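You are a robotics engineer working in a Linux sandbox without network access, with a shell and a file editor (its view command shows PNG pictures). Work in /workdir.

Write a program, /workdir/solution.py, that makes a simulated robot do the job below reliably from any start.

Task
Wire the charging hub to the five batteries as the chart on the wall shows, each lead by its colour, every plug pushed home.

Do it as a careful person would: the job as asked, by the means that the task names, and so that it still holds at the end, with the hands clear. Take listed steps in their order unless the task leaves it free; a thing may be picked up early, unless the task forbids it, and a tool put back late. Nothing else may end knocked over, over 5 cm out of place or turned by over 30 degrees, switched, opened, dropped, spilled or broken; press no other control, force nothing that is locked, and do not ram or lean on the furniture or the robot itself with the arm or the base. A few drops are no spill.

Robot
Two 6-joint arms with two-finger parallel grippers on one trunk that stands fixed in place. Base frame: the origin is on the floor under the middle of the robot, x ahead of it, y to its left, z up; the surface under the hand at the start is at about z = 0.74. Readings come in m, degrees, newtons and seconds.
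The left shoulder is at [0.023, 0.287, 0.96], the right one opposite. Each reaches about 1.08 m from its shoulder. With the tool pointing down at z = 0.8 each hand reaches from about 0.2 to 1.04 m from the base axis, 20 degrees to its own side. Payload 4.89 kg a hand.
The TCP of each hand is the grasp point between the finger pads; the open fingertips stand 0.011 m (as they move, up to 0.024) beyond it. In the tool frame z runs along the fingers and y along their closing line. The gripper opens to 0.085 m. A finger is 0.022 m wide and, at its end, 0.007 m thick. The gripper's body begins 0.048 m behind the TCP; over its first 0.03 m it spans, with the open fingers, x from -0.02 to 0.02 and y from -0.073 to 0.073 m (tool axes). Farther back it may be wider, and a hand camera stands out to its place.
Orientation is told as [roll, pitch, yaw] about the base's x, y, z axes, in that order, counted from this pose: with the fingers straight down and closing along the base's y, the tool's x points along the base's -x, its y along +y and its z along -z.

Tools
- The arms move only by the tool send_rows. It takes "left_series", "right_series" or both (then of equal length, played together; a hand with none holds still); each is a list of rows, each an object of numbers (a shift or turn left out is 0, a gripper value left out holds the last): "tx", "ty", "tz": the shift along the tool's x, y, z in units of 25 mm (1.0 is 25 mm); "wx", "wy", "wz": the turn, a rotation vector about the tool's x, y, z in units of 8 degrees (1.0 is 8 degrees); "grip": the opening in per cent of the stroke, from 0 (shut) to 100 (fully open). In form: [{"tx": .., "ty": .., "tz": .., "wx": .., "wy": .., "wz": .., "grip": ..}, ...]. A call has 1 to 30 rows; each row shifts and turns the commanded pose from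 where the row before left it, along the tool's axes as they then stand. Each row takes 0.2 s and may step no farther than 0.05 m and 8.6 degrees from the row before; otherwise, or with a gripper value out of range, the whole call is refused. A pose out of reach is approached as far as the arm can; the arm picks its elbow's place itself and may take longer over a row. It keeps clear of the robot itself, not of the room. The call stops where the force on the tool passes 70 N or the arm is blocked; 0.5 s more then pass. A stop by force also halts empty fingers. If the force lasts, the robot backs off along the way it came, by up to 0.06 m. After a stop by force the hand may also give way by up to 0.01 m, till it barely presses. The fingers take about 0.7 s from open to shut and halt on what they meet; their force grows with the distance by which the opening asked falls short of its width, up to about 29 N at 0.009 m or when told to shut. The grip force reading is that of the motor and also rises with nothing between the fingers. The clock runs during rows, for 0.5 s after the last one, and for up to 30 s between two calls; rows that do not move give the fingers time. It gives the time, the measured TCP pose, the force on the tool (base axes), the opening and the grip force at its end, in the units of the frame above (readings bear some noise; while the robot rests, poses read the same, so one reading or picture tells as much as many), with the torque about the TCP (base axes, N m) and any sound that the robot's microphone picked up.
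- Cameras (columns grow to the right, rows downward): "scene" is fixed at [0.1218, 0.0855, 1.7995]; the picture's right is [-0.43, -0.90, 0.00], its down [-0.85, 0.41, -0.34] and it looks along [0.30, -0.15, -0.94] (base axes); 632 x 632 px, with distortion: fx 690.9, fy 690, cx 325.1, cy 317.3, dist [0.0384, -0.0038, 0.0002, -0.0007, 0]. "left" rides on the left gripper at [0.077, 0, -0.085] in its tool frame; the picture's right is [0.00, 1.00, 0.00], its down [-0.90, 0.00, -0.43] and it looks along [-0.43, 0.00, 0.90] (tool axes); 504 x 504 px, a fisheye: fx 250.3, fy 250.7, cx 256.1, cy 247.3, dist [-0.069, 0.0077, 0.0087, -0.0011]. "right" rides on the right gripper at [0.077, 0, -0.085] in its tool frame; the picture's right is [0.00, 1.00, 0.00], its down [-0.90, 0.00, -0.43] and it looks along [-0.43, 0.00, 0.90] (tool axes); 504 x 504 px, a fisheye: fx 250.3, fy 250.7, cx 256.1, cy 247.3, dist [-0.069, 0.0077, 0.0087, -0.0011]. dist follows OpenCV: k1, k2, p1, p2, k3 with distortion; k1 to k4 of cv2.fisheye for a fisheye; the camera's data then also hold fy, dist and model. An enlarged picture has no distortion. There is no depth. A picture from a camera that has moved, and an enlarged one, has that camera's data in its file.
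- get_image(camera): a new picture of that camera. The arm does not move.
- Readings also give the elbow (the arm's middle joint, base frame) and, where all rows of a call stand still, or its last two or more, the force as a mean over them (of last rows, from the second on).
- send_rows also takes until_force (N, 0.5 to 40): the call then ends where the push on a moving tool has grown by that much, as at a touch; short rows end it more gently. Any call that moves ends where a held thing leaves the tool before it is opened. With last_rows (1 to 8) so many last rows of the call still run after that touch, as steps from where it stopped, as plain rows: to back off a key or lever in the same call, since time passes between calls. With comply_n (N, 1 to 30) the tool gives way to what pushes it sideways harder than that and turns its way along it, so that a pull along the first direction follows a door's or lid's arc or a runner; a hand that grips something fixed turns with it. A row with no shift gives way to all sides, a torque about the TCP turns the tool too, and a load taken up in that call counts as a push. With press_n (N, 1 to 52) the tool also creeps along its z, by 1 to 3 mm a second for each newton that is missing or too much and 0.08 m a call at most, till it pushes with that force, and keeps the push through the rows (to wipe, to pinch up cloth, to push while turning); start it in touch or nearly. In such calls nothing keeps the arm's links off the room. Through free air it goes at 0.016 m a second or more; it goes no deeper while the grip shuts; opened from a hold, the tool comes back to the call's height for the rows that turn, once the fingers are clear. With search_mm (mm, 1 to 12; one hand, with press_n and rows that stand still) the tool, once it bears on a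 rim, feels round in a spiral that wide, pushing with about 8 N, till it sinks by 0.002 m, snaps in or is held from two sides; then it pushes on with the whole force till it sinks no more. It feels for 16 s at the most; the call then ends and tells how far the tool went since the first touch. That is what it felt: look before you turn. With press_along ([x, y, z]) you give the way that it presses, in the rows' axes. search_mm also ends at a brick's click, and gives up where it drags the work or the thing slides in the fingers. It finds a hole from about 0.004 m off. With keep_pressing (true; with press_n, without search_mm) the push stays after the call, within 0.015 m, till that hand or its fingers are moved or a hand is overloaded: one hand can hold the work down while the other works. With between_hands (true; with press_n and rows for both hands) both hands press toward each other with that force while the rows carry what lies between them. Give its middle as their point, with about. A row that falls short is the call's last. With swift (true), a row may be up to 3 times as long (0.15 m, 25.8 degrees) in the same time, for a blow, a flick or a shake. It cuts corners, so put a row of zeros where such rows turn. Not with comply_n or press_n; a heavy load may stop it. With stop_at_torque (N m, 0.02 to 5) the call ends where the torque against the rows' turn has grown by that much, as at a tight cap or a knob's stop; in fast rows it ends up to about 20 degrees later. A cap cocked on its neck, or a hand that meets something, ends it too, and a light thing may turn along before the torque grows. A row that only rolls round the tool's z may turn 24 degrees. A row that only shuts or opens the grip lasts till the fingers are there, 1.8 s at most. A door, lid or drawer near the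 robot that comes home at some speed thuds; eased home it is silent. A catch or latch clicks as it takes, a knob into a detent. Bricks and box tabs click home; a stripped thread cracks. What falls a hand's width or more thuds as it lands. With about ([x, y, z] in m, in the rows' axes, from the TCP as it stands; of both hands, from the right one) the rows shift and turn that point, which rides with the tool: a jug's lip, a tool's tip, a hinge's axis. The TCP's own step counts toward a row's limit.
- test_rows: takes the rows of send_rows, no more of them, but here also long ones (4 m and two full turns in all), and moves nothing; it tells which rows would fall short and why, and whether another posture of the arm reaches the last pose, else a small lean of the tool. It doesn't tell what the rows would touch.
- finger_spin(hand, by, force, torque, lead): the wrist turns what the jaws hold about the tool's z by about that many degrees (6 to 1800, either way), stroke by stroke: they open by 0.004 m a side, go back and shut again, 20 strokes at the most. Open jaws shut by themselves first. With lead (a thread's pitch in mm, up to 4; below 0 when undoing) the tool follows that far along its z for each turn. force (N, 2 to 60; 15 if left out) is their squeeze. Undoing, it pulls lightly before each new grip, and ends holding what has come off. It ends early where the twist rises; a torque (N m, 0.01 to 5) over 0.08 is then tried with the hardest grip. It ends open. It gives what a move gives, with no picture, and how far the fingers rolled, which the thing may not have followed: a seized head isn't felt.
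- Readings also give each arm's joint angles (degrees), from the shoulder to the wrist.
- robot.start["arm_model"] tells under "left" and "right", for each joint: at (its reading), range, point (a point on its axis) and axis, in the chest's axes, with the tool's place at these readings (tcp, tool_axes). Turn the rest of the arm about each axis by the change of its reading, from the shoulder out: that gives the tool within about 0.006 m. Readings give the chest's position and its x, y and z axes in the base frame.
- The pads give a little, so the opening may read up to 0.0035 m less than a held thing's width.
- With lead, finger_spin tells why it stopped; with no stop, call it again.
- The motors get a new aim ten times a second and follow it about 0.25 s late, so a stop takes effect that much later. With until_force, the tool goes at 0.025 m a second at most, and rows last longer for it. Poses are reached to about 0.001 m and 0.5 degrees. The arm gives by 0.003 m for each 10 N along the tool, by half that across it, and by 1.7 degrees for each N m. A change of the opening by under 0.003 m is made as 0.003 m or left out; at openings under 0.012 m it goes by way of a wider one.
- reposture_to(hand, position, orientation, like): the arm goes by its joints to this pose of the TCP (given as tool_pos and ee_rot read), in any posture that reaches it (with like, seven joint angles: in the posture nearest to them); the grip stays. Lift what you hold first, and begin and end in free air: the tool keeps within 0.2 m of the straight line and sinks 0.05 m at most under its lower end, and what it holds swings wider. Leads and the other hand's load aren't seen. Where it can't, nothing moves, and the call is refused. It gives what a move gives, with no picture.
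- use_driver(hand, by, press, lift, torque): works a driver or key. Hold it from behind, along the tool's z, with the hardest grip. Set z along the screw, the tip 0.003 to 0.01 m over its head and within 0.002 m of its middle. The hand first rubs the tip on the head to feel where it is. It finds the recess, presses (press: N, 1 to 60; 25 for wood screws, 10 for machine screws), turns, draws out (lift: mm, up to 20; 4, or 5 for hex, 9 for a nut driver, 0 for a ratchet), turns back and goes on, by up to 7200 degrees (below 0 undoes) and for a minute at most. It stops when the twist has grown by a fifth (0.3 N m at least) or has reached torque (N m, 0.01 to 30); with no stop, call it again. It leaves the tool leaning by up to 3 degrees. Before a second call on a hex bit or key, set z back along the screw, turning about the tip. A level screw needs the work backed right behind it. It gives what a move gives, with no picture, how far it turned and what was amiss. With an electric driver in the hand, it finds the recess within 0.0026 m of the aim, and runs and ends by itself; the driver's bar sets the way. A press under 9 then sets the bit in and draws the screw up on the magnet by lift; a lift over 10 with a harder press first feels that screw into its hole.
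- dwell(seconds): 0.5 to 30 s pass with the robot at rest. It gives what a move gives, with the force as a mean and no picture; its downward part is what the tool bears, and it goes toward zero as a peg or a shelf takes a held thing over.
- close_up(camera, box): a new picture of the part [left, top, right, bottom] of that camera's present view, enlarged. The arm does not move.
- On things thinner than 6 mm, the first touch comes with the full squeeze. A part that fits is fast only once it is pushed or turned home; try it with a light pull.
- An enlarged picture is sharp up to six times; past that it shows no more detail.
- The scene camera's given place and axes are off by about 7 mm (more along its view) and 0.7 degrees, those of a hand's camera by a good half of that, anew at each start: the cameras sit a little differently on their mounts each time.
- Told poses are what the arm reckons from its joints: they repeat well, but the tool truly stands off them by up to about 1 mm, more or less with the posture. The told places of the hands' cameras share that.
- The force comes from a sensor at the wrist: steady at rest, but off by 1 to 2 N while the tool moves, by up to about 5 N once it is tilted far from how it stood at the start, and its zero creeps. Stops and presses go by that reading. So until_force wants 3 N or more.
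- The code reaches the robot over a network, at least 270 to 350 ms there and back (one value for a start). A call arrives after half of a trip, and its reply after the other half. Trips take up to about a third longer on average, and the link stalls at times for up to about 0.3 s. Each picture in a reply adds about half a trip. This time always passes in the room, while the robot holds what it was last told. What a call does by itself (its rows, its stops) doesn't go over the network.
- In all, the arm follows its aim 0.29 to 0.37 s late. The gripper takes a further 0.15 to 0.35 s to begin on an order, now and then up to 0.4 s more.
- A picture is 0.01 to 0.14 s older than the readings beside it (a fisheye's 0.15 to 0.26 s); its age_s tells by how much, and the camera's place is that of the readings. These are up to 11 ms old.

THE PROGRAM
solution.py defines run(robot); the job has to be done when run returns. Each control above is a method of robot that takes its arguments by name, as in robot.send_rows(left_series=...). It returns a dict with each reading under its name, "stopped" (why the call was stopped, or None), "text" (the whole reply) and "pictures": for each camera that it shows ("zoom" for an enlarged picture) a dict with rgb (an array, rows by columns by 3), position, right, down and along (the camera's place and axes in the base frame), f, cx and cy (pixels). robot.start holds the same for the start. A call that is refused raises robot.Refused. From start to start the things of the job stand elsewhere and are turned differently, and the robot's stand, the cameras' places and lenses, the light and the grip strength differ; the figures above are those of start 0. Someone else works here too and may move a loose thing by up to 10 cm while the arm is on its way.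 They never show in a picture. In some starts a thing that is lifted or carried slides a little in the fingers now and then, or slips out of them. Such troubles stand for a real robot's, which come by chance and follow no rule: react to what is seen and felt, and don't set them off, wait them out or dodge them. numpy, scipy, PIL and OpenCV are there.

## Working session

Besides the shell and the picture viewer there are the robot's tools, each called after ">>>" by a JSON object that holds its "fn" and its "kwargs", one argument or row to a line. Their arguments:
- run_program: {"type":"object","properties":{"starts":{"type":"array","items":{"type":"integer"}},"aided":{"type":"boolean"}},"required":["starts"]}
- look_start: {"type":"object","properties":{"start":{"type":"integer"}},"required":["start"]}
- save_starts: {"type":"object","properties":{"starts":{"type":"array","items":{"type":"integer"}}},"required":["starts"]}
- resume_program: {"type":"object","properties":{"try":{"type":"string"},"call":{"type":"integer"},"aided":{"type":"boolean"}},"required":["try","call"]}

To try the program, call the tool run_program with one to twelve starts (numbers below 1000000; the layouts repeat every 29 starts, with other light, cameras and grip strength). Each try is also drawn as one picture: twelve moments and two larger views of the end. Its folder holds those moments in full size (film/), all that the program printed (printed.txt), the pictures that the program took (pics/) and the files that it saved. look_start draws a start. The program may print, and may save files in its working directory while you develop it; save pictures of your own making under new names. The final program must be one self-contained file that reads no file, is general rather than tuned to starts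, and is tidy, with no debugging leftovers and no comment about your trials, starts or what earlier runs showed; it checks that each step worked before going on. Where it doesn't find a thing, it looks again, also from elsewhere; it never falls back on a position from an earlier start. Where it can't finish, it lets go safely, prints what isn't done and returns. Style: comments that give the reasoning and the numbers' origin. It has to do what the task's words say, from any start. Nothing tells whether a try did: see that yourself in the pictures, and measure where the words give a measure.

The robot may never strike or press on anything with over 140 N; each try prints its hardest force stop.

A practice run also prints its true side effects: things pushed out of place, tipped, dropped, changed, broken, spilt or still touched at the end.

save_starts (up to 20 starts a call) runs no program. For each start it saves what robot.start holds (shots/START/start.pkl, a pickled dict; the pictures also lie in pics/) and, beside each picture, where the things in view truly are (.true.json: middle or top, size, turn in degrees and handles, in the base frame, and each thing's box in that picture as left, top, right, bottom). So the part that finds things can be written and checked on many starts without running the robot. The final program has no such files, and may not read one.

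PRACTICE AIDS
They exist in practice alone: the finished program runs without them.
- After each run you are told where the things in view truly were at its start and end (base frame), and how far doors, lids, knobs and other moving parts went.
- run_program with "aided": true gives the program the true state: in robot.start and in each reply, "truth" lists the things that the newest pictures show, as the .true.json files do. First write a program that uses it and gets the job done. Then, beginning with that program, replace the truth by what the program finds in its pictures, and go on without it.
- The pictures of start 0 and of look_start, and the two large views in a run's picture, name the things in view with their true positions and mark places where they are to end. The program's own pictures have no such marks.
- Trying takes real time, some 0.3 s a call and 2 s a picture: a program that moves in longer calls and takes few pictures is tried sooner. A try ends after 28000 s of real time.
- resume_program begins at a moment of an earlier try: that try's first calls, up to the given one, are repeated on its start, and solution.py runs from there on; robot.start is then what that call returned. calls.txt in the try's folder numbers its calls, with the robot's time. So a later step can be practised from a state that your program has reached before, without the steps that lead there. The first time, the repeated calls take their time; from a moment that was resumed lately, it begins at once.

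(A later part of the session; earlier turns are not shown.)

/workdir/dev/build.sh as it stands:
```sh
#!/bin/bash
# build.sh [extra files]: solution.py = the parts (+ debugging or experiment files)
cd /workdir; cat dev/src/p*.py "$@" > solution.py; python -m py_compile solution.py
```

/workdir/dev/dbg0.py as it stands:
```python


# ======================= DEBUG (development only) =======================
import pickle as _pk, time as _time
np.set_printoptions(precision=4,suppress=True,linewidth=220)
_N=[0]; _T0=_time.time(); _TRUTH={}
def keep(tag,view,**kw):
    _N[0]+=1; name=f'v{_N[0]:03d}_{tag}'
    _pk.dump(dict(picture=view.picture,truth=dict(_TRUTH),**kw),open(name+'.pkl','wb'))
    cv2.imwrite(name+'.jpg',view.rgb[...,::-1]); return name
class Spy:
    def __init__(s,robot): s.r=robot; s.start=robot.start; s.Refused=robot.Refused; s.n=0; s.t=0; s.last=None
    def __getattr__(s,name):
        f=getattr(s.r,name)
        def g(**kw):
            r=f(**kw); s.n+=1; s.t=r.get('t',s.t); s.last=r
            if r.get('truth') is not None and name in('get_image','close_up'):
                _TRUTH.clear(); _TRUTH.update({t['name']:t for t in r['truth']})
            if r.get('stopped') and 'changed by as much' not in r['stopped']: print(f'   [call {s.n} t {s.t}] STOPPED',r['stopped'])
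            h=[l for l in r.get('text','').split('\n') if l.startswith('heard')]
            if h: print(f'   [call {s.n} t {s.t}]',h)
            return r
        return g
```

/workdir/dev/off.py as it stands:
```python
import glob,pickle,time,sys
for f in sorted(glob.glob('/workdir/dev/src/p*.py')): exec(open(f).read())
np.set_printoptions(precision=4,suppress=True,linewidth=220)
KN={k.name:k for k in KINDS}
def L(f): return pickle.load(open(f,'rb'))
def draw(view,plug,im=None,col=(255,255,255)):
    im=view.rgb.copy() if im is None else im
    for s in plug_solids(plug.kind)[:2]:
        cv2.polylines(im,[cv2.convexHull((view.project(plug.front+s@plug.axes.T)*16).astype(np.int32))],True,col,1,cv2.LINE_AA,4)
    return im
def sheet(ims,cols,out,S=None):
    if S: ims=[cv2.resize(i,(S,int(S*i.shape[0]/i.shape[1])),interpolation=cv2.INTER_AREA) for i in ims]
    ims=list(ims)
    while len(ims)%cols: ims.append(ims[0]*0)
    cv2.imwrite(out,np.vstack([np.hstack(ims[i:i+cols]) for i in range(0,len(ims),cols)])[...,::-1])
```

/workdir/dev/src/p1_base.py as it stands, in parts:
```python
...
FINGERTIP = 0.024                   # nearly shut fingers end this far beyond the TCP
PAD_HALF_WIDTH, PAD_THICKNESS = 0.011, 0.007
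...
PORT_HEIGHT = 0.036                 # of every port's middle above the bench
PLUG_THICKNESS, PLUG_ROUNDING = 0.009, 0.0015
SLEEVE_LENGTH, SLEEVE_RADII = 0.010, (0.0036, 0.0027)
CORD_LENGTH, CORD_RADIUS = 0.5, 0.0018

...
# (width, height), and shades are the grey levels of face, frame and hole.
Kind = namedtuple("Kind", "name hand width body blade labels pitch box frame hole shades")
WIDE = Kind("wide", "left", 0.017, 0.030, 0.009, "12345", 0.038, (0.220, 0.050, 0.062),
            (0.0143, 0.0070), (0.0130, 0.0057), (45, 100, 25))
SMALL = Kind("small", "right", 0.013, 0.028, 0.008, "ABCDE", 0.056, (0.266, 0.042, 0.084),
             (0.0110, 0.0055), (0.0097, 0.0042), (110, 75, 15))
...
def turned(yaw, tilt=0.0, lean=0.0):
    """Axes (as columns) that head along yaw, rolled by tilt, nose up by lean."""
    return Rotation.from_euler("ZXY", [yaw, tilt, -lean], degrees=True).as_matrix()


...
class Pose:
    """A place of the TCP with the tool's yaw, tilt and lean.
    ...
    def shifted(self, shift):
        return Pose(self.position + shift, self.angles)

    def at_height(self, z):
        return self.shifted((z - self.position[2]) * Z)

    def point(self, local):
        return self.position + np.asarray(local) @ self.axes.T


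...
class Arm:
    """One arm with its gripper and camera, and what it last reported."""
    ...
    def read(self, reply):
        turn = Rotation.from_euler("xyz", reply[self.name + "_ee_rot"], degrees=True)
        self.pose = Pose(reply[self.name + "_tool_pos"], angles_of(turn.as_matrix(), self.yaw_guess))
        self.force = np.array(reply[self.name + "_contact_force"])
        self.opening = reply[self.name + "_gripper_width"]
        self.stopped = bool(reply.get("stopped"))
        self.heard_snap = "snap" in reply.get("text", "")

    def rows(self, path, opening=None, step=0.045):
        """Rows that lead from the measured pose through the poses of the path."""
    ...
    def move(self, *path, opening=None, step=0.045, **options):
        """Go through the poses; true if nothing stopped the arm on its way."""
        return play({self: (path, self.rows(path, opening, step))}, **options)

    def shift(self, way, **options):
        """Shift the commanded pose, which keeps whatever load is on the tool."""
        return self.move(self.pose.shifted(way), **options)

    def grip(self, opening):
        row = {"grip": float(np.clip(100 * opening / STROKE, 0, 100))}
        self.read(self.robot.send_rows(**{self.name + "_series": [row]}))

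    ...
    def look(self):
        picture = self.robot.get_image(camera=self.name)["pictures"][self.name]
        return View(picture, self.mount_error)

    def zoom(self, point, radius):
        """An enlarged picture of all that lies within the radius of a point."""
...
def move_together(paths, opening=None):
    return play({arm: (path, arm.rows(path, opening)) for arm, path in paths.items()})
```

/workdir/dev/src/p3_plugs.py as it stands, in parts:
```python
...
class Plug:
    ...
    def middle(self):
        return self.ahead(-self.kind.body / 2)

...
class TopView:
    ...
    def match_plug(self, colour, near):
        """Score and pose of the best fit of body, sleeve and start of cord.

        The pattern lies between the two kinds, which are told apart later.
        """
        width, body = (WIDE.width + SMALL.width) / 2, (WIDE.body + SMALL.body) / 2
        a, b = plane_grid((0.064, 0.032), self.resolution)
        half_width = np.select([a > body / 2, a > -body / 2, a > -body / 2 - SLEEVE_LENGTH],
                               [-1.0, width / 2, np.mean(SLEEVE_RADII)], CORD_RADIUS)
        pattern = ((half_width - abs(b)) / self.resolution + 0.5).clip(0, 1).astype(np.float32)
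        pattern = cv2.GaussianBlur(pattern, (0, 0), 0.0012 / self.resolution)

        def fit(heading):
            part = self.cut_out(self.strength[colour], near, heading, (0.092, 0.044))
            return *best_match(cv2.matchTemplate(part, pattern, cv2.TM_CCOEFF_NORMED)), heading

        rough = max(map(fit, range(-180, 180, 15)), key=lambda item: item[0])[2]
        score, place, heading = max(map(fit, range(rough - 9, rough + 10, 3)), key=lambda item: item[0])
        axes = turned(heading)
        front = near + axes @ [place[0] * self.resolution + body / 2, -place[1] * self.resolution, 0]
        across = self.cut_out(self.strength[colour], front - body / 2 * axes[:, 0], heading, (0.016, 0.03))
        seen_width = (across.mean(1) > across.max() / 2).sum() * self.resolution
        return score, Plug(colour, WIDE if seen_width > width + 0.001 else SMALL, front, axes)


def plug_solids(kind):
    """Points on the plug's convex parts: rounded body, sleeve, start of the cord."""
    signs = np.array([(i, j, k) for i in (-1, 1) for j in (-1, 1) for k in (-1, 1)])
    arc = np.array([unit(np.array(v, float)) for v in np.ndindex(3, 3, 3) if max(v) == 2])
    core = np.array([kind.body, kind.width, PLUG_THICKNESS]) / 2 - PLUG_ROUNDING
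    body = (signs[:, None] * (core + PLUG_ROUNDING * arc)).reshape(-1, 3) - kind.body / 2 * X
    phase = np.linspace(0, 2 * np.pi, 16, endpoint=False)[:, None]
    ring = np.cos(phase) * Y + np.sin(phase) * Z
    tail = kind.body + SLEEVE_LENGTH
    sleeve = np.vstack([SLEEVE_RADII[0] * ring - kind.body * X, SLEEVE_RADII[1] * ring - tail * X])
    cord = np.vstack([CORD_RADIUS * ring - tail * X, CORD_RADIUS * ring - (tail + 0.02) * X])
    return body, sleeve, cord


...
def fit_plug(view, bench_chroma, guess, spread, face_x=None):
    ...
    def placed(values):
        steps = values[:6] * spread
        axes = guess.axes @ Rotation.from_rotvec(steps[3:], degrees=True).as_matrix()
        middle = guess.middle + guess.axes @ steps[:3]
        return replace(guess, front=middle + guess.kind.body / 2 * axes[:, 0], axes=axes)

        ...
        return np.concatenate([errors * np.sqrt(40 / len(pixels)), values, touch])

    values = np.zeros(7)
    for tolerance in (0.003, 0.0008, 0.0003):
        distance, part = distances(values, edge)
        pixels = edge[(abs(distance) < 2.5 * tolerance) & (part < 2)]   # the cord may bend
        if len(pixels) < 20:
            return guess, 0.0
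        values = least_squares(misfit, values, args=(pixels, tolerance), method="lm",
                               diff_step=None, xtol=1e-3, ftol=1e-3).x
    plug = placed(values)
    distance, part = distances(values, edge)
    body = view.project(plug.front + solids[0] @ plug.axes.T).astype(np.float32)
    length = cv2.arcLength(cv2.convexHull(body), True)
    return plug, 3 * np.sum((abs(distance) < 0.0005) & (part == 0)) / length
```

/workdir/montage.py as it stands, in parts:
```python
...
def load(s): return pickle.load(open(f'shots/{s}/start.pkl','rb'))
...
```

```bash
cd /workdir/dev/src; python - <<'E'
s=open('p1_base.py').read()
s=s.replace('''PLUG_THICKNESS, PLUG_ROUNDING = 0.009, 0.0015
SLEEVE_LENGTH, SLEEVE_RADII = 0.010, (0.0036, 0.0027)
CORD_LENGTH, CORD_RADIUS = 0.5, 0.0018''','''BODY_LENGTH, BODY_THICKNESS, BODY_ROUNDING = 0.030, 0.009, 0.002    # of both kinds of plug
SLEEVE_LENGTH, SLEEVE_RADII = 0.010, (0.0037, 0.0025)
CORD_LENGTH, CORD_RADIUS = 0.5, 0.00175''')
s=s.replace('"name hand width body blade','"name hand width blade').replace('0.017, 0.030, 0.009','0.017, 0.009').replace('0.013, 0.028, 0.008','0.013, 0.006')
open('p1_base.py','w').write(s)
s=open('p3_plugs.py').read()
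s=s.replace('self.kind.body','BODY_LENGTH').replace('guess.kind.body','BODY_LENGTH').replace('kind.body','BODY_LENGTH').replace('PLUG_THICKNESS','BODY_THICKNESS').replace('PLUG_ROUNDING','BODY_ROUNDING')
s=s.replace('width, body = (WIDE.width + SMALL.width) / 2, (WIDE.body + SMALL.body) / 2','width, half = (WIDE.width + SMALL.width) / 2, BODY_LENGTH / 2')
s=s.replace('[a > body / 2, a > -body / 2, a > -body / 2 - SLEEVE_LENGTH]','[a > half, a > -half, a > -half - SLEEVE_LENGTH]').replace('+ body / 2,','+ half,').replace('front - body / 2 *','front - half *')
s=s.replace('''method="lm",
                               diff_step=None, xtol''','''method="lm",
                               xtol''')
open('p3_plugs.py','w').write(s)
E
cd /workdir; python /tmp/t1.py | grep err; cat > /tmp/hard.py <<'E'
import json,numpy as np
out=[]
for s in range(29):
    th={}
    for c in ['scene','left','right']:
        for t in json.load(open(f'/workdir/shots/{s}/pics/000_{c}.true.json'))['things']: th[t['name']]=t
    for n,t in th.items():
        if 'plug' in n:
            x,y,_=t['centre']; d=np.hypot(x-0.06,abs(y)-0.42)
            if d<0.30 or x<0.25: out.append((round(d,3),s,n,x,y,(t['yaw']+270)%360-180))
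for o in sorted(out): print(o)
print(len(out))
E
python /tmp/hard.py
```

```text
red wide wide [np.float64(0.9), np.float64(0.52)] err [-0.1195 -0.6412  0.1543] [108.6   0.    0.4] 109.0 90 0.53
red small small [np.float64(0.32), np.float64(0.89)] err [-1.1732 -1.5593 -0.5553] [-79.1   0.1   0.7] -79.0 90 0.52
orange wide wide [np.float64(0.9), np.float64(0.52)] err [ 0.2702 -0.7498 -1.8037] [48.1  0.  -3.8] 48.0 85 0.56
yellow small small [np.float64(0.31), np.float64(0.89)] err [-0.8678  1.2435  0.0321] [-83.7  -0.   -0. ] -83.0 90 0.58
yellow wide wide [np.float64(0.77), np.float64(0.32)] err [-0.7251 -3.0194 -0.3297] [87.3  0.1  4.4] 88.0 90 0.6
green small small [np.float64(0.3), np.float64(0.89)] err [-0.3394  1.1108 -0.1211] [-82.2  -0.1  -0. ] -82.0 90 0.63
blue small wide [np.float64(0.89), np.float64(0.53)] err [-0.6841 -0.0873 -0.0408] [89.6  0.  -0.5] 90.0 90 0.48
red wide wide [np.float64(0.9), np.float64(0.53)] err [-0.7837  1.2566  0.1478] [84.9  0.3  1.4] 85.0 90 0.55
red wide wide [np.float64(0.89), np.float64(0.53)] err [-0.8164  1.2951  0.2382] [85. -0.  1.] 85.0 90 0.49
orange small small [np.float64(0.29), np.float64(0.88)] err [ 0.7453  0.7077 -0.121 ] [-90.1  -0.1   0.1] -91.0 90 0.6
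yellow wide wide [np.float64(0.9), np.float64(0.53)] err [-1.104   1.537   0.2585] [90.8  0.   0.2] 91.0 90 0.49
yellow wide wide [np.float64(0.9), np.float64(0.52)] err [-0.7224  1.6422  0.248 ] [90.8 -0.   0.3] 91.0 90 0.53
green small small [np.float64(0.47), np.float64(0.87)] err [ 0.1794 -0.7227 -2.071 ] [-90.1  -0.7  -4.8] -90.0 87 0.54
blue wide wide [np.float64(0.9), np.float64(0.54)] err [-0.6159  0.9412 -0.6796] [82.9  0.  -1.3] 83.0 88 0.57
blue small small [np.float64(0.29), np.float64(0.83)] err [ 0.2665  1.7838 -0.1888] [-99.1  -0.1   4.6] -100.0 90 0.82
orange small small [np.float64(0.3), np.float64(0.88)] err [ 0.8902  0.6185 -0.1207] [-86.6  -0.1  -0.4] -87.0 90 0.62
yellow small small [np.float64(0.31), np.float64(0.83)] err [ 0.5788  2.2052 -0.1389] [-83.8  -0.1   4.4] -84.0 90 0.64
green small small [np.float64(0.3), np.float64(0.88)] err [ 1.1764 -0.304  -0.2175] [-82.   -0.   -0.7] -82.0 90 0.73
blue small small [np.float64(0.28), np.float64(0.88)] err [ 0.8416  0.6046 -0.1956] [-90.6  -0.1  -1. ] -91.0 90 0.62
(np.float64(0.156), 23, 'blue small plug', 0.215, -0.433, -92.0)
(np.float64(0.172), 27, 'blue small plug', 0.219, -0.354, -90.0)
(np.float64(0.177), 3, 'blue small plug', 0.237, -0.408, -90.0)
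(np.float64(0.181), 17, 'orange wide plug', 0.24, 0.406, 98.0)
(np.float64(0.186), 18, 'green wide plug', 0.218, 0.322, 91.0)
(np.float64(0.189), 9, 'blue small plug', 0.201, -0.294, -93.0)
(np.float64(0.193), 10, 'green small plug', 0.246, -0.472, -95.0)
(np.float64(0.2), 8, 'blue wide plug', 0.208, 0.285, 90.0)
(np.float64(0.204), 25, 'orange small plug', 0.206, -0.277, -90.0)
(np.float64(0.205), 7, 'blue wide plug', 0.21, 0.281, 90.0)
(np.float64(0.21), 25, 'orange wide plug', 0.207, 0.27, 90.0)
(np.float64(0.212), 11, 'orange small plug', 0.259, -0.346, -85.0)
(np.float64(0.212), 22, 'orange wide plug', 0.218, 0.278, 100.0)
(np.float64(0.213), 14, 'orange wide plug', 0.269, 0.379, 88.0)
(np.float64(0.215), 7, 'blue small plug', 0.211, -0.267, -90.0)
(np.float64(0.216), 8, 'blue small plug', 0.208, -0.263, -90.0)
(np.float64(0.218), 3, 'red wide plug', 0.269, 0.359, 109.0)
(np.float64(0.218), 9, 'orange wide plug', 0.259, 0.331, 91.0)
(np.float64(0.221), 28, 'blue small plug', 0.273, -0.479, -92.0)
(np.float64(0.231), 26, 'blue small plug', 0.291, -0.431, -86.0)
(np.float64(0.232), 13, 'orange small plug', 0.257, -0.297, -93.0)
(np.float64(0.232), 21, 'blue small plug', 0.29, -0.453, -81.0)
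(np.float64(0.234), 17, 'blue small plug', 0.263, -0.303, -88.0)
(np.float64(0.234), 22, 'red small plug', 0.206, -0.237, -96.0)
(np.float64(0.235), 18, 'blue small plug', 0.254, -0.287, -100.0)
(np.float64(0.235), 20, 'blue small plug', 0.268, -0.311, -90.0)
(np.float64(0.237), 22, 'green small plug', 0.295, -0.389, -80.0)
(np.float64(0.237), 23, 'orange small plug', 0.259, -0.291, -97.0)
(np.float64(0.238), 10, 'orange small plug', 0.271, -0.309, -88.0)
(np.float64(0.24), 9, 'blue wide plug', 0.232, 0.253, 87.0)
(np.float64(0.242), 0, 'blue small plug', 0.302, -0.417, -90.0)
(np.float64(0.243), 12, 'orange wide plug', 0.286, 0.331, 94.0)
(np.float64(0.244), 27, 'orange wide plug', 0.277, 0.308, 87.0)
(np.float64(0.245), 22, 'red wide plug', 0.276, 0.304, 96.0)
(np.float64(0.247), 17, 'blue wide plug', 0.233, 0.244, 99.0)
(np.float64(0.247), 18, 'red wide plug', 0.305, 0.388, 101.0)
(np.float64(0.248), 3, 'orange small plug', 0.245, -0.255, -96.0)
(np.float64(0.251), 18, 'orange wide plug', 0.288, 0.315, 86.0)
(np.float64(0.252), 2, 'blue small plug', 0.291, -0.319, -87.0)
(np.float64(0.253), 20, 'orange wide plug', 0.305, 0.358, 91.0)
(np.float64(0.254), 14, 'blue small plug', 0.314, -0.431, -87.0)
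(np.float64(0.262), 27, 'orange small plug', 0.249, -0.239, -93.0)
(np.float64(0.264), 28, 'orange small plug', 0.306, -0.324, -97.0)
(np.float64(0.265), 5, 'blue small plug', 0.308, -0.327, -91.0)
(np.float64(0.266), 7, 'orange wide plug', 0.325, 0.437, 89.0)
(np.float64(0.266), 11, 'blue small plug', 0.312, -0.336, -92.0)
(np.float64(0.266), 26, 'orange wide plug', 0.289, 0.285, 91.0)
(np.float64(0.267), 8, 'orange wide plug', 0.327, 0.406, 89.0)
(np.float64(0.267), 18, 'orange small plug', 0.245, -0.227, -95.0)
(np.float64(0.267), 25, 'blue small plug', 0.308, -0.322, -91.0)
(np.float64(0.269), 11, 'orange wide plug', 0.214, 0.2, 95.0)
(np.float64(0.27), 10, 'blue small plug', 0.299, -0.546, -84.0)
(np.float64(0.27), 15, 'orange wide plug', 0.304, 0.305, 67.0)
(np.float64(0.27), 21, 'green small plug', 0.325, -0.368, -88.0)
(np.float64(0.273), 0, 'orange wide plug', 0.326, 0.359, 87.0)
(np.float64(0.274), 19, 'blue small plug', 0.333, -0.399, -88.0)
(np.float64(0.274), 27, 'green small plug', 0.332, -0.449, -86.0)
(np.float64(0.276), 20, 'blue wide plug', 0.267, 0.237, 90.0)
(np.float64(0.276), 27, 'blue wide plug', 0.219, 0.194, 90.0)
(np.float64(0.278), 2, 'blue wide plug', 0.261, 0.228, 93.0)
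(np.float64(0.279), 17, 'red wide plug', 0.334, 0.368, 94.0)
(np.float64(0.281), 23, 'green small plug', 0.337, -0.468, -86.0)
(np.float64(0.283), 13, 'orange wide plug', 0.286, 0.25, 87.0)
(np.float64(0.284), 26, 'orange small plug', 0.296, -0.262, -89.0)
(np.float64(0.286), 21, 'orange wide plug', 0.228, 0.188, 95.0)
(np.float64(0.288), 25, 'green small plug', 0.348, -0.423, -85.0)
(np.float64(0.289), 6, 'green small plug', 0.348, -0.446, -87.0)
(np.float64(0.289), 9, 'red wide plug', 0.349, 0.422, 96.0)
(np.float64(0.29), 6, 'blue small plug', 0.323, -0.542, -88.0)
(np.float64(0.29), 11, 'yellow small plug', 0.35, -0.404, -94.0)
(np.float64(0.291), 13, 'green small plug', 0.351, -0.405, -82.0)
(np.float64(0.291), 21, 'orange small plug', 0.34, -0.341, -61.0)
(np.float64(0.294), 13, 'blue small plug', 0.336, -0.52, -83.0)
(np.float64(0.295), 9, 'orange small plug', 0.273, -0.216, -89.0)
(np.float64(0.298), 16, 'blue small plug', 0.358, -0.435, -87.0)
(np.float64(0.299), 22, 'orange small plug', 0.313, -0.26, -80.0)
(np.float64(0.314), 22, 'green wide plug', 0.211, 0.145, 87.0)
(np.float64(0.333), 3, 'blue wide plug', 0.24, 0.14, 90.0)
(np.float64(0.35), 23, 'blue wide plug', 0.23, 0.114, 87.0)
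(np.float64(0.362), 21, 'blue wide plug', 0.207, 0.089, 99.0)
(np.float64(0.4), 23, 'green wide plug', 0.247, 0.066, 119.0)
(np.float64(0.439), 10, 'blue wide plug', 0.225, -0.013, 87.0)
(np.float64(0.443), 13, 'blue wide plug', 0.248, 0.019, 113.0)
83
```

```bash
cd /workdir; cat > dev/e8.py <<'E'
def grip_pose(point,heading,tilt,lean,opening,bench=0.74):
    pose=Pose(point,(heading,tilt,lean))
    c=pose.point([(i*PAD_HALF_WIDTH,j*(opening/2+PAD_THICKNESS),FINGERTIP) for i in(-1,1) for j in(-1,1)])
    return pose.shifted((c[:,2].min()-bench)/-pose.axes[2,2]*pose.axes[:,2])
def reach(robot):
    L,R=Arm(robot,'left'),Arm(robot,'right'); seen=set()
    pts=[(0.215,0.433),(0.219,0.354),(0.24,0.406),(0.201,0.294),(0.246,0.472),(0.259,0.346),(0.269,0.379),(0.206,0.237),(0.232,0.253),(0.291,0.431),(0.214,0.2),(0.207,0.089),(0.225,-0.013),(0.305,0.388),(0.289,0.285),(0.325,0.437),(0.299,0.546)]
    def test(a,p):
        r=robot.test_rows(**{a.name+'_series':a.rows([p.at_height(0.88),p],step=0.2)[:30]})
        bad=[k for k in r if 'fall short' in k]
        if not bad: return '.'
        t=str(r[bad[0]]); k=t[-60:]
        if len(seen)<14 and k not in seen: seen.add(k); print('   TEXT',p.position,p.angles,r['text'][:900])
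        return 'P' if 'another posture' in r['text'] and 'no other' not in r['text'] else 'b' if 'body' in t else 'x'
    move_together({L:[Pose([0.40,0.25,0.97])],R:[Pose([0.45,-0.55,0.97])]},opening=0.023)
    for x,y in pts:
        P=np.array([x,y,0.7445]); o=''
        for tilt in (0,14):
            o+=f' t{tilt}:'+''.join(test(L,grip_pose(P,90,tilt,l,0.023)) for l in(-30,-15,0,15,30,40))
        o+=' flip:'+''.join(test(L,grip_pose(P,-90,0,l,0.023)) for l in(-30,0,30))
        o+=' yaw0:'+''.join(test(L,grip_pose(P,0,0,l,0.005)) for l in(0,-15,-30))
        print((x,y),o)
    for park in ([0.55,0.65,1.05],[0.30,0.75,1.2]):
        L.move(Pose(park)); R.move(Pose([0.40,-0.1,0.97])); print('park',L.pose.position)
        for x,y in pts[::2]:
            P=np.array([x,y,0.7445]); print((x,y),'other',''.join(test(R,grip_pose(P,90,0,l,0.023)) for l in(0,15,30)),''.join(test(R,grip_pose(P,90,14,l,0.023)) for l in(0,30)))
def truth(robot,a,name):
    a.look(); t=_TRUTH.get(name); return t and (t['centre'],(t['yaw']+270)%360-180,t['tilt'],t['foot_top_z'])
def tilts(robot):
    L,R=Arm(robot,'left'),Arm(robot,'right')
    L.mount_error=np.r_[np.array([4.7497,0.158,-5.4939])/1000,np.radians([0.0161,0.0233,-0.0529])]; R.mount_error=np.r_[np.array([-0.8214,0.3965,-3.07])/1000,np.radians([-0.2015,0.4768,-0.1963])]
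    park={L:Pose([0.42,0.35,0.97]),R:Pose([0.42,-0.45,0.97])}
    move_together({a:[p] for a,p in park.items()},opening=0.023)
    for a,name,c,hd,k,tilt in ((L,'green wide plug',[0.346,0.122],96,WIDE,-15),(L,'yellow wide plug',[0.415,0.191],98,WIDE,-20),(L,'red wide plug',[0.384,0.31],96,WIDE,-11),(R,'green small plug',[0.401,-0.422],-84,SMALL,20),(R,'red small plug',[0.437,-0.235],-84,SMALL,15)):
        A=turned(hd); front=np.r_[c,0.7445]+A[:,0]*(0.02-k.blade/2); op=k.width+0.006
        g=grip_pose(front-0.024*A[:,0],hd,tilt,0,op); z=g.axes[:,2]
        a.move(g.shifted(-0.03*z).at_height(0.87),g.shifted(-0.03*z),g.shifted(-0.005*z),opening=op)
        a.move(g.shifted(0.004*z),step=0.001,until_force=3); print(name,tilt,'touch',(a.pose.position-g.position)@g.axes*1000,a.force,a.opening)
        keep('down',a.zoom(a.pose.point([0,0,0.02]),0.02))
        a.grip(0); print('  gripped',a.opening,a.force,(a.pose.position-g.position)@g.axes*1000); keep('gripped',a.zoom(a.pose.point([0,0,0.02]),0.02))
        a.shift(-0.03*z); a.move(Pose(a.pose.position+[0,0,0.01],(hd,0,0))); keep('lifted',a.zoom(a.pose.point([0,0,0.02]),0.02)); T=_TRUTH.get(name)
        print('  lifted',a.opening,T and ((T['centre']-a.pose.position)@a.pose.axes*1000,T['yaw'],T['tilt'],T['foot_top_z']))
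        a.move(Pose(np.r_[g.position[:2]-[0.0,0],0.770],(hd,0,0))); a.grip(op+0.004); a.shift(0.1*Z); a.move(park[a])
    # clearance: sideways against battery D and the hub, tips 10 mm over the bench
    for a,y,hd,s in ((R,-0.272,-90,1),(L,0.09,90,-1)):
        for tilt in (0,15):
            g=grip_pose(np.array([0.492-(0.08 if tilt==0 else 0.055),y,0.7445]),hd,s*tilt,0,0.021).shifted(0.011*Z)
            a.move(g.at_height(0.88),g,opening=0.021); a.shift(0.04*X,step=0.002,until_force=3)
            print(a.name,tilt,'tip centre to face',0.492-a.pose.point([0,0,FINGERTIP])[0],a.pose.point([0,0,FINGERTIP])[2],a.opening,a.stopped,robot.last[a.name+'_moment'],a.force)
            a.shift(-0.02*X); a.shift(0.1*Z)
        g=Pose([0.492-0.035,y,0.7755],(0,0,0)); a.move(g.at_height(0.88),g,opening=0.005); a.shift(0.03*X,step=0.002,until_force=3)
        print(a.name,'yaw0 tcp to face',0.492-a.pose.position[0],a.stopped); a.shift(-0.02*X); a.shift(0.1*Z); a.move(park[a])
def run(robot):
    robot=Spy(robot)
    (tilts if abs(robot.start['left_tool_pos'][0]-0.5417)<0.002 else reach)(robot)
E
dev/build.sh dev/dbg0.py dev/e8.py
```

```text
(no output)
```

>>> {"fn": "run_program", "kwargs": {
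  "starts": [0,1],
  "aided": true
}}

```text
start 0: the program ran to its end; ended at 193 s after 90 calls; force stops 1, the hardest at 70 N; side effects: none; picture: runs/010_start0/film.png
truly, at the start (base frame, m): red lead middle [0.41, 0.037, 0.742]; red wide plug middle [0.384, 0.31, 0.744], turned 6.0 degrees; red small plug middle [0.437, -0.235, 0.744], turned -174.0 degrees; blue lead middle [0.302, -0.145, 0.742]; blue wide plug middle [0.299, 0.129, 0.744], turned 0.0 degrees; blue small plug middle [0.302, -0.417, 0.744], turned -180.0 degrees; yellow lead middle [0.429, -0.079, 0.743]; yellow wide plug middle [0.415, 0.191, 0.744], turned 8.0 degrees; yellow small plug middle [0.426, -0.35, 0.744], turned -179.0 degrees; green lead middle [0.373, -0.151, 0.742]; green wide plug middle [0.346, 0.122, 0.744], turned 6.0 degrees; green small plug middle [0.401, -0.422, 0.744], turned -174.0 degrees; orange lead middle [0.312, 0.085, 0.743]; orange wide plug middle [0.326, 0.359, 0.744], turned -3.0 degrees; orange small plug middle [0.266, -0.181, 0.745], turned 157.0 degrees
truly, at the end (base frame, m): red lead middle [0.406, 0.037, 0.742]; red wide plug middle [0.378, 0.31, 0.744], turned 6.0 degrees; red small plug middle [0.43, -0.235, 0.744], turned -174.0 degrees; blue lead middle [0.302, -0.145, 0.742]; blue wide plug middle [0.299, 0.129, 0.744], turned 0.0 degrees; blue small plug middle [0.302, -0.417, 0.744], turned -180.0 degrees; yellow lead middle [0.422, -0.079, 0.743]; yellow wide plug middle [0.423, 0.195, 0.744], turned 9.0 degrees; yellow small plug middle [0.426, -0.35, 0.744], turned -178.0 degrees; green lead middle [0.377, -0.15, 0.742]; green wide plug middle [0.37, 0.124, 0.744], turned 1.0 degrees; green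 small plug middle [0.402, -0.423, 0.744], turned -174.0 degrees; orange lead middle [0.312, 0.085, 0.743]; orange wide plug middle [0.326, 0.359, 0.744], turned -3.0 degrees; orange small plug middle [0.266, -0.181, 0.745], turned 157.0 degrees
green wide plug -15 touch [-0.3861 -0.9981  0.9615] [-0.7  1.3  0.7] 0.0227
   [call 5 t 11.1] STOPPED stopped in row 1 (left hand): the held thing left the tool; the commanded pose is now the measured one
  gripped 0.0 [-0.4  1.8  2.7] [-0.0615 -1.3205 -3.0932]
  lifted 0.0 (array([ -8.9653, -23.3331,  66.9845]), 4.0, 90, [0.74, 0.749])
yellow wide plug -20 touch [-0.2909  0.5774  0.8327] [-1.8  1.7  0.4] 0.0227
  gripped 0.0 [-1.6  1.7  8.3] [-0.2353 -1.0261 -2.4147]
  lifted 0.0 (array([ -9.8964, -23.9725,  61.9073]), 7.0, 90, [0.74, 0.749])
red wide plug -11 touch [-0.491  -0.1143  0.6223] [-0.6  1.1  0.7] 0.0227
  gripped 0.0175 [-0.9  1.   0.4] [-0.5014 -0.0357  0.5051]
  lifted 0.0175 (array([-7.5336,  1.5083, 22.0032]), 6.0, 90, [0.778, 0.79])
green small plug 20 touch [ -1.4964  25.6711 -97.7171] [-0.1  0.3 -0.5] 0.0189
  gripped 0.0 [-0.6  0.4 -0.7] [ -1.4964  25.6711 -97.7171]
  lifted 0.0 (array([ -6.1195,  28.5254, 163.54  ]), -174.0, 90, [0.74, 0.749])
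   [call 49 t 100.7] STOPPED stopped in row 4 (right hand): the force on the tool passed its limit at 70 N (the readings are from after the stop); the commanded pose is now the measured one
red small plug 15 touch [0.4422 0.2659 0.5399] [-0.5  0.4  0.6] 0.0189
  gripped 0.014 [-0.3  0.   0.5] [0.4526 0.2216 0.321 ]
  lifted 0.0135 (array([-5.1697, -0.6726, 23.0207]), -174.0, 90, [0.777, 0.789])
right 0 tip centre to face 0.05635811237441374 0.751600036554081 0.0224 True [-0.04, -0.2, 0.02] [-1.6  0.5  0.5]
right 15 tip centre to face 0.03144797189895532 0.7560286921508634 0.0224 True [-0.01, -0.04, 0.03] [-0.2 -0.2 -0.5]
right yaw0 tcp to face 0.017000000000000015 True
left 0 tip centre to face 0.0429418147089875 0.7514000731081065 0.0213 True [0.02, -0.08, 0.0] [-1.  -0.3 -0.1]
left 15 tip centre to face 0.019907459712619258 0.7566396394079558 0.0213 True [-0.19, -0.08, -0.05] [-1.5  1.2  0.2]
left yaw0 tcp to face 0.014399999999999968 True

start 1: the program ran to its end; ended at 162 s after 401 calls; force stops 0; side effects: none; picture: runs/010_start1/film.png
truly, at the start (base frame, m): red lead middle [0.486, -0.007, 0.742]; red wide plug middle [0.48, 0.267, 0.744], turned 0.0 degrees; red small plug middle [0.495, -0.28, 0.746], turned -180.0 degrees; blue lead middle [0.401, -0.236, 0.743]; blue wide plug middle [0.417, 0.034, 0.744], turned -12.0 degrees; blue small plug middle [0.419, -0.508, 0.744], turned -178.0 degrees; yellow lead middle [0.528, -0.14, 0.743]; yellow wide plug middle [0.563, 0.131, 0.744], turned -8.0 degrees; yellow small plug middle [0.472, -0.407, 0.744], turned 161.0 degrees; green lead middle [0.519, -0.208, 0.743]; green wide plug middle [0.528, 0.065, 0.744], turned -1.0 degrees; green small plug middle [0.481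, -0.477, 0.744], turned 169.0 degrees; orange lead middle [0.378, 0.011, 0.742]; orange wide plug middle [0.357, 0.28, 0.744], turned 4.0 degrees; orange small plug middle [0.42, -0.254, 0.744], turned 178.0 degrees
truly, at the end (base frame, m): red lead middle [0.486, -0.007, 0.742]; red wide plug middle [0.48, 0.267, 0.744], turned 0.0 degrees; red small plug middle [0.495, -0.28, 0.746], turned -180.0 degrees; blue lead middle [0.401, -0.236, 0.743]; blue wide plug middle [0.417, 0.034, 0.744], turned -12.0 degrees; blue small plug middle [0.419, -0.508, 0.744], turned -178.0 degrees; yellow lead middle [0.528, -0.14, 0.743]; yellow wide plug middle [0.563, 0.131, 0.744], turned -8.0 degrees; yellow small plug middle [0.472, -0.407, 0.744], turned 161.0 degrees; green lead middle [0.519, -0.208, 0.743]; green wide plug middle [0.528, 0.065, 0.744], turned -1.0 degrees; green small plug middle [0.481, -0.477, 0.744], turned 169.0 degrees; orange lead middle [0.378, 0.011, 0.742]; orange wide plug middle [0.357, 0.28, 0.744], turned 4.0 degrees; orange small plug middle [0.42, -0.254, 0.744], turned 178.0 degrees
es the last pose from here; it does with the tool turned by [0.0, 15.0, 0.0] degrees about the base axes)
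(0.215, 0.433)  t0:bbbbbb t14:PbPPPb flip:bbb yaw0:bP.
   TEXT [0.219  0.3666 0.7663] [ 90.   0. -30.] left hand would fall short: row 11, 12, 13, 14, 15 (row 11: the arm would meet the robot's body; short by 0.004 m and 2.0 degrees; no clear posture reaches the last pose from here; it does with the tool turned by [-21.0, 18.0, -11.0] degrees about the base axes)
   TEXT [0.219  0.3598 0.766 ] [ 90.   0. -15.] left hand would fall short: row 12, 13, 14, 15 (row 12: the arm would meet the robot's body; short by 0.013 m and 5.0 degrees; no clear posture reaches the last pose from here; it does with the tool turned by [11.0, 10.0, -3.0] degrees about the base axes)
   TEXT [0.219  0.3414 0.7663] [90.  0. 30.] left hand would fall short: row 15 (row 15: the arm would meet the robot's body; short by 0.062 m and 0.0 degrees; no clear posture reaches the last pose from here; it does with the tool turned by [-15.0, 0.0, 0.0] degrees about the base axes)
(0.219, 0.354)  t0:bbbPbb t14:bPPb.. flip:bbb yaw0:bb.
(0.24, 0.406)  t0:bbbPPb t14:.bbb.. flip:PbP yaw0:bb.
(0.201, 0.294)  t0:bbbbbb t14:bPb... flip:bbb yaw0:bb.
(0.246, 0.472)  t0:PPPPPP t14:..bbbb flip:PPP yaw0:Pb.
(0.259, 0.346)  t0:PPPP.. t14:.b.... flip:.PP yaw0:P..
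(0.269, 0.379)  t0:PPPPb. t14:...... flip:bPP yaw0:P..
(0.206, 0.237)  t0:bbbbbb t14:Pb.... flip:bbb yaw0:P..
(0.232, 0.253)  t0:bPP... t14:Pb.... flip:.Pb yaw0:P..
(0.291, 0.431)  t0:.bPPb. t14:...... flip:bP. yaw0:P..
(0.214, 0.2)  t0:bPb.bb t14:Pb.... flip:bbb yaw0:b..
(0.207, 0.089)  t0:bbbbbb t14:...... flip:bbb yaw0:...
(0.225, -0.013)  t0:...... t14:...... flip:... yaw0:...
(0.305, 0.388)  t0:bbbb.. t14:...... flip:.bb yaw0:b..
(0.289, 0.285)  t0:PPb... t14:...... flip:.bP yaw0:b..
(0.325, 0.437)  t0:..bb.. t14:...... flip:.b. yaw0:b..
(0.299, 0.546)  t0:..bPPP t14:...... flip:Pb. yaw0:b..
park [0.5504 0.65   1.0513]
(0.215, 0.433) other xxx xx
(0.24, 0.406) other xxx xP
(0.246, 0.472) other xxx xP
(0.269, 0.379) other xxP .P
(0.232, 0.253) other xP. P.
(0.214, 0.2) other P.b ..
(0.225, -0.013) other ... ..
(0.289, 0.285) other P.. ..
(0.299, 0.546) other xxx x.
park [0.2998 0.7492 1.2   ]
(0.215, 0.433) other xxx xx
(0.24, 0.406) other xxx xP
(0.246, 0.472) other xxx xx
(0.269, 0.379) other xxP xP
(0.232, 0.253) other x.. ..
(0.214, 0.2) other ..b ..
(0.225, -0.013) other ... ..
(0.289, 0.285) other ... ..
(0.299, 0.546) other xxx xP
```

```bash
cd /workdir; sed -n 34,56p runs/010_start0/calls.txt | cut -c1-260; grep TEXT runs/010_start1/printed.txt | cut -c1-420
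```

```text
34 57.3 s send_rows
35 58.8 s send_rows
36 60.3 s send_rows
37 64.0 s send_rows
38 67.8 s send_rows
39 74.7 s send_rows
40 81.7 s send_rows
41 88.6 s send_rows
42 92.9 s send_rows
43 93.2 s close_up
44 95.1 s send_rows
45 95.4 s close_up
46 96.7 s send_rows
47 98.2 s send_rows
48 98.5 s close_up
49 100.7 s send_rows
50 102.2 s send_rows
51 103.8 s send_rows
52 107.1 s send_rows
53 111.2 s send_rows
54 113.6 s send_rows
55 114.0 s close_up
56 115.7 s send_rows
   TEXT [0.215  0.4456 0.7663] [ 90.   0. -30.] left hand would fall short: row 12, 13, 14, 15 (row 12: the arm would meet the robot's body; short by 0.023 m and 8.0 degrees; no clear posture reaches the last pose from here; it does with the tool turned by [0.0, 13.0, -7.0] degrees about the base axes)
   TEXT [0.215  0.4388 0.766 ] [ 90.   0. -15.] left hand would fall short: row 11, 12, 13, 14, 15 (row 11: the arm would meet the robot's body; short by 0.012 m and 4.0 degrees; no clear posture reaches the last pose from here; it does with the tool turned by [-21.0, 20.0, -6.0] degrees about the base axes)
   TEXT [0.215 0.433 0.764] [90.  0.  0.] left hand would fall short: row 10, 11, 12, 13, 14 (row 10: the arm would meet the robot's body; short by 0.004 m and 1.0 degrees; no clear posture reaches the last pose from here; it does with the tool turned by [0.0, 30.0, 0.0] degrees about the base axes)
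   TEXT [0.215  0.4272 0.766 ] [90.  0. 15.] left hand would fall short: row 13, 14, 15 (row 13: the arm would meet the robot's body; short by 0.021 m and 7.0 degrees; no clear posture reaches the last pose from here; it does with the tool turned by [11.0, 10.0, 3.0] degrees about the base axes)
   TEXT [0.215  0.4204 0.7663] [90.  0. 30.] left hand would fall short: row 12, 13, 14, 15 (row 12: the arm would meet the robot's body; short by 0.018 m and 6.0 degrees; no clear posture reaches the last pose from here; it does with the tool turned by [-11.0, 9.0, 5.0] degrees about the base axes)
   TEXT [0.215  0.4154 0.7655] [90.  0. 40.] left hand would fall short: row 12, 13, 14, 15, 16 (row 12: the arm would meet the robot's body; short by 0.004 m and 2.0 degrees; no clear posture reaches the last pose from here; it does with the tool turned by [-11.0, 8.0, 7.0] degrees about the base axes)
   TEXT [0.2214 0.4482 0.77  ] [ 90.  14. -30.] left hand would fall short: row 14, 15 (row 14: the arm would meet the robot's body; short by 0.006 m and 2.0 degrees; another posture of the arm reaches the last pose)
   TEXT [0.2213 0.44   0.7697] [ 90.  14. -15.] left hand would fall short: row 14, 15 (row 14: the arm would meet the robot's body; short by 0.017 m and 6.0 degrees; no clear posture reaches the last pose from here; it does with the tool turned by [-11.0, 10.0, 0.0] degrees about the base axes)
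   TEXT [0.2212 0.4117 0.7692] [90. 14. 40.] left hand would fall short: row 16 (row 16: the arm would meet the robot's body; short by 0.054 m and 0.0 degrees; no clear posture reaches the last pose from here; it does with the tool turned by [-2.0, -11.0, -9.0] degrees about the base axes)
   TEXT [0.215  0.4204 0.7663] [-90.   0. -30.] left hand would fall short: row 14, 15 (row 14: the arm would meet the robot's body; short by 0.016 m and 6.0 degrees; no clear posture reaches the last pose from here; it does with the tool turned by [0.0, 13.0, 8.0] degrees about the base axes)
   TEXT [0.215 0.433 0.764] [-90.   0.   0.] left hand would fall short: row 10, 11, 12, 13, 14 (row 10: the arm would meet the robot's body; short by 0.007 m and 2.0 degrees; no clear posture reaches the last pose from here; it does with the tool turned by [0.0, 15.0, 0.0] degrees about the base axes)
   TEXT [0.219  0.3666 0.7663] [ 90.   0. -30.] left hand would fall short: row 11, 12, 13, 14, 15 (row 11: the arm would meet the robot's body; short by 0.004 m and 2.0 degrees; no clear posture reaches the last pose from here; it does with the tool turned by [-21.0, 18.0, -11.0] degrees about the base axes)
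   TEXT [0.219  0.3598 0.766 ] [ 90.   0. -15.] left hand would fall short: row 12, 13, 14, 15 (row 12: the arm would meet the robot's body; short by 0.013 m and 5.0 degrees; no clear posture reaches the last pose from here; it does with the tool turned by [11.0, 10.0, -3.0] degrees about the base axes)
   TEXT [0.219  0.3414 0.7663] [90.  0. 30.] left hand would fall short: row 15 (row 15: the arm would meet the robot's body; short by 0.062 m and 0.0 degrees; no clear posture reaches the last pose from here; it does with the tool turned by [-15.0, 0.0, 0.0] degrees about the base axes)
```

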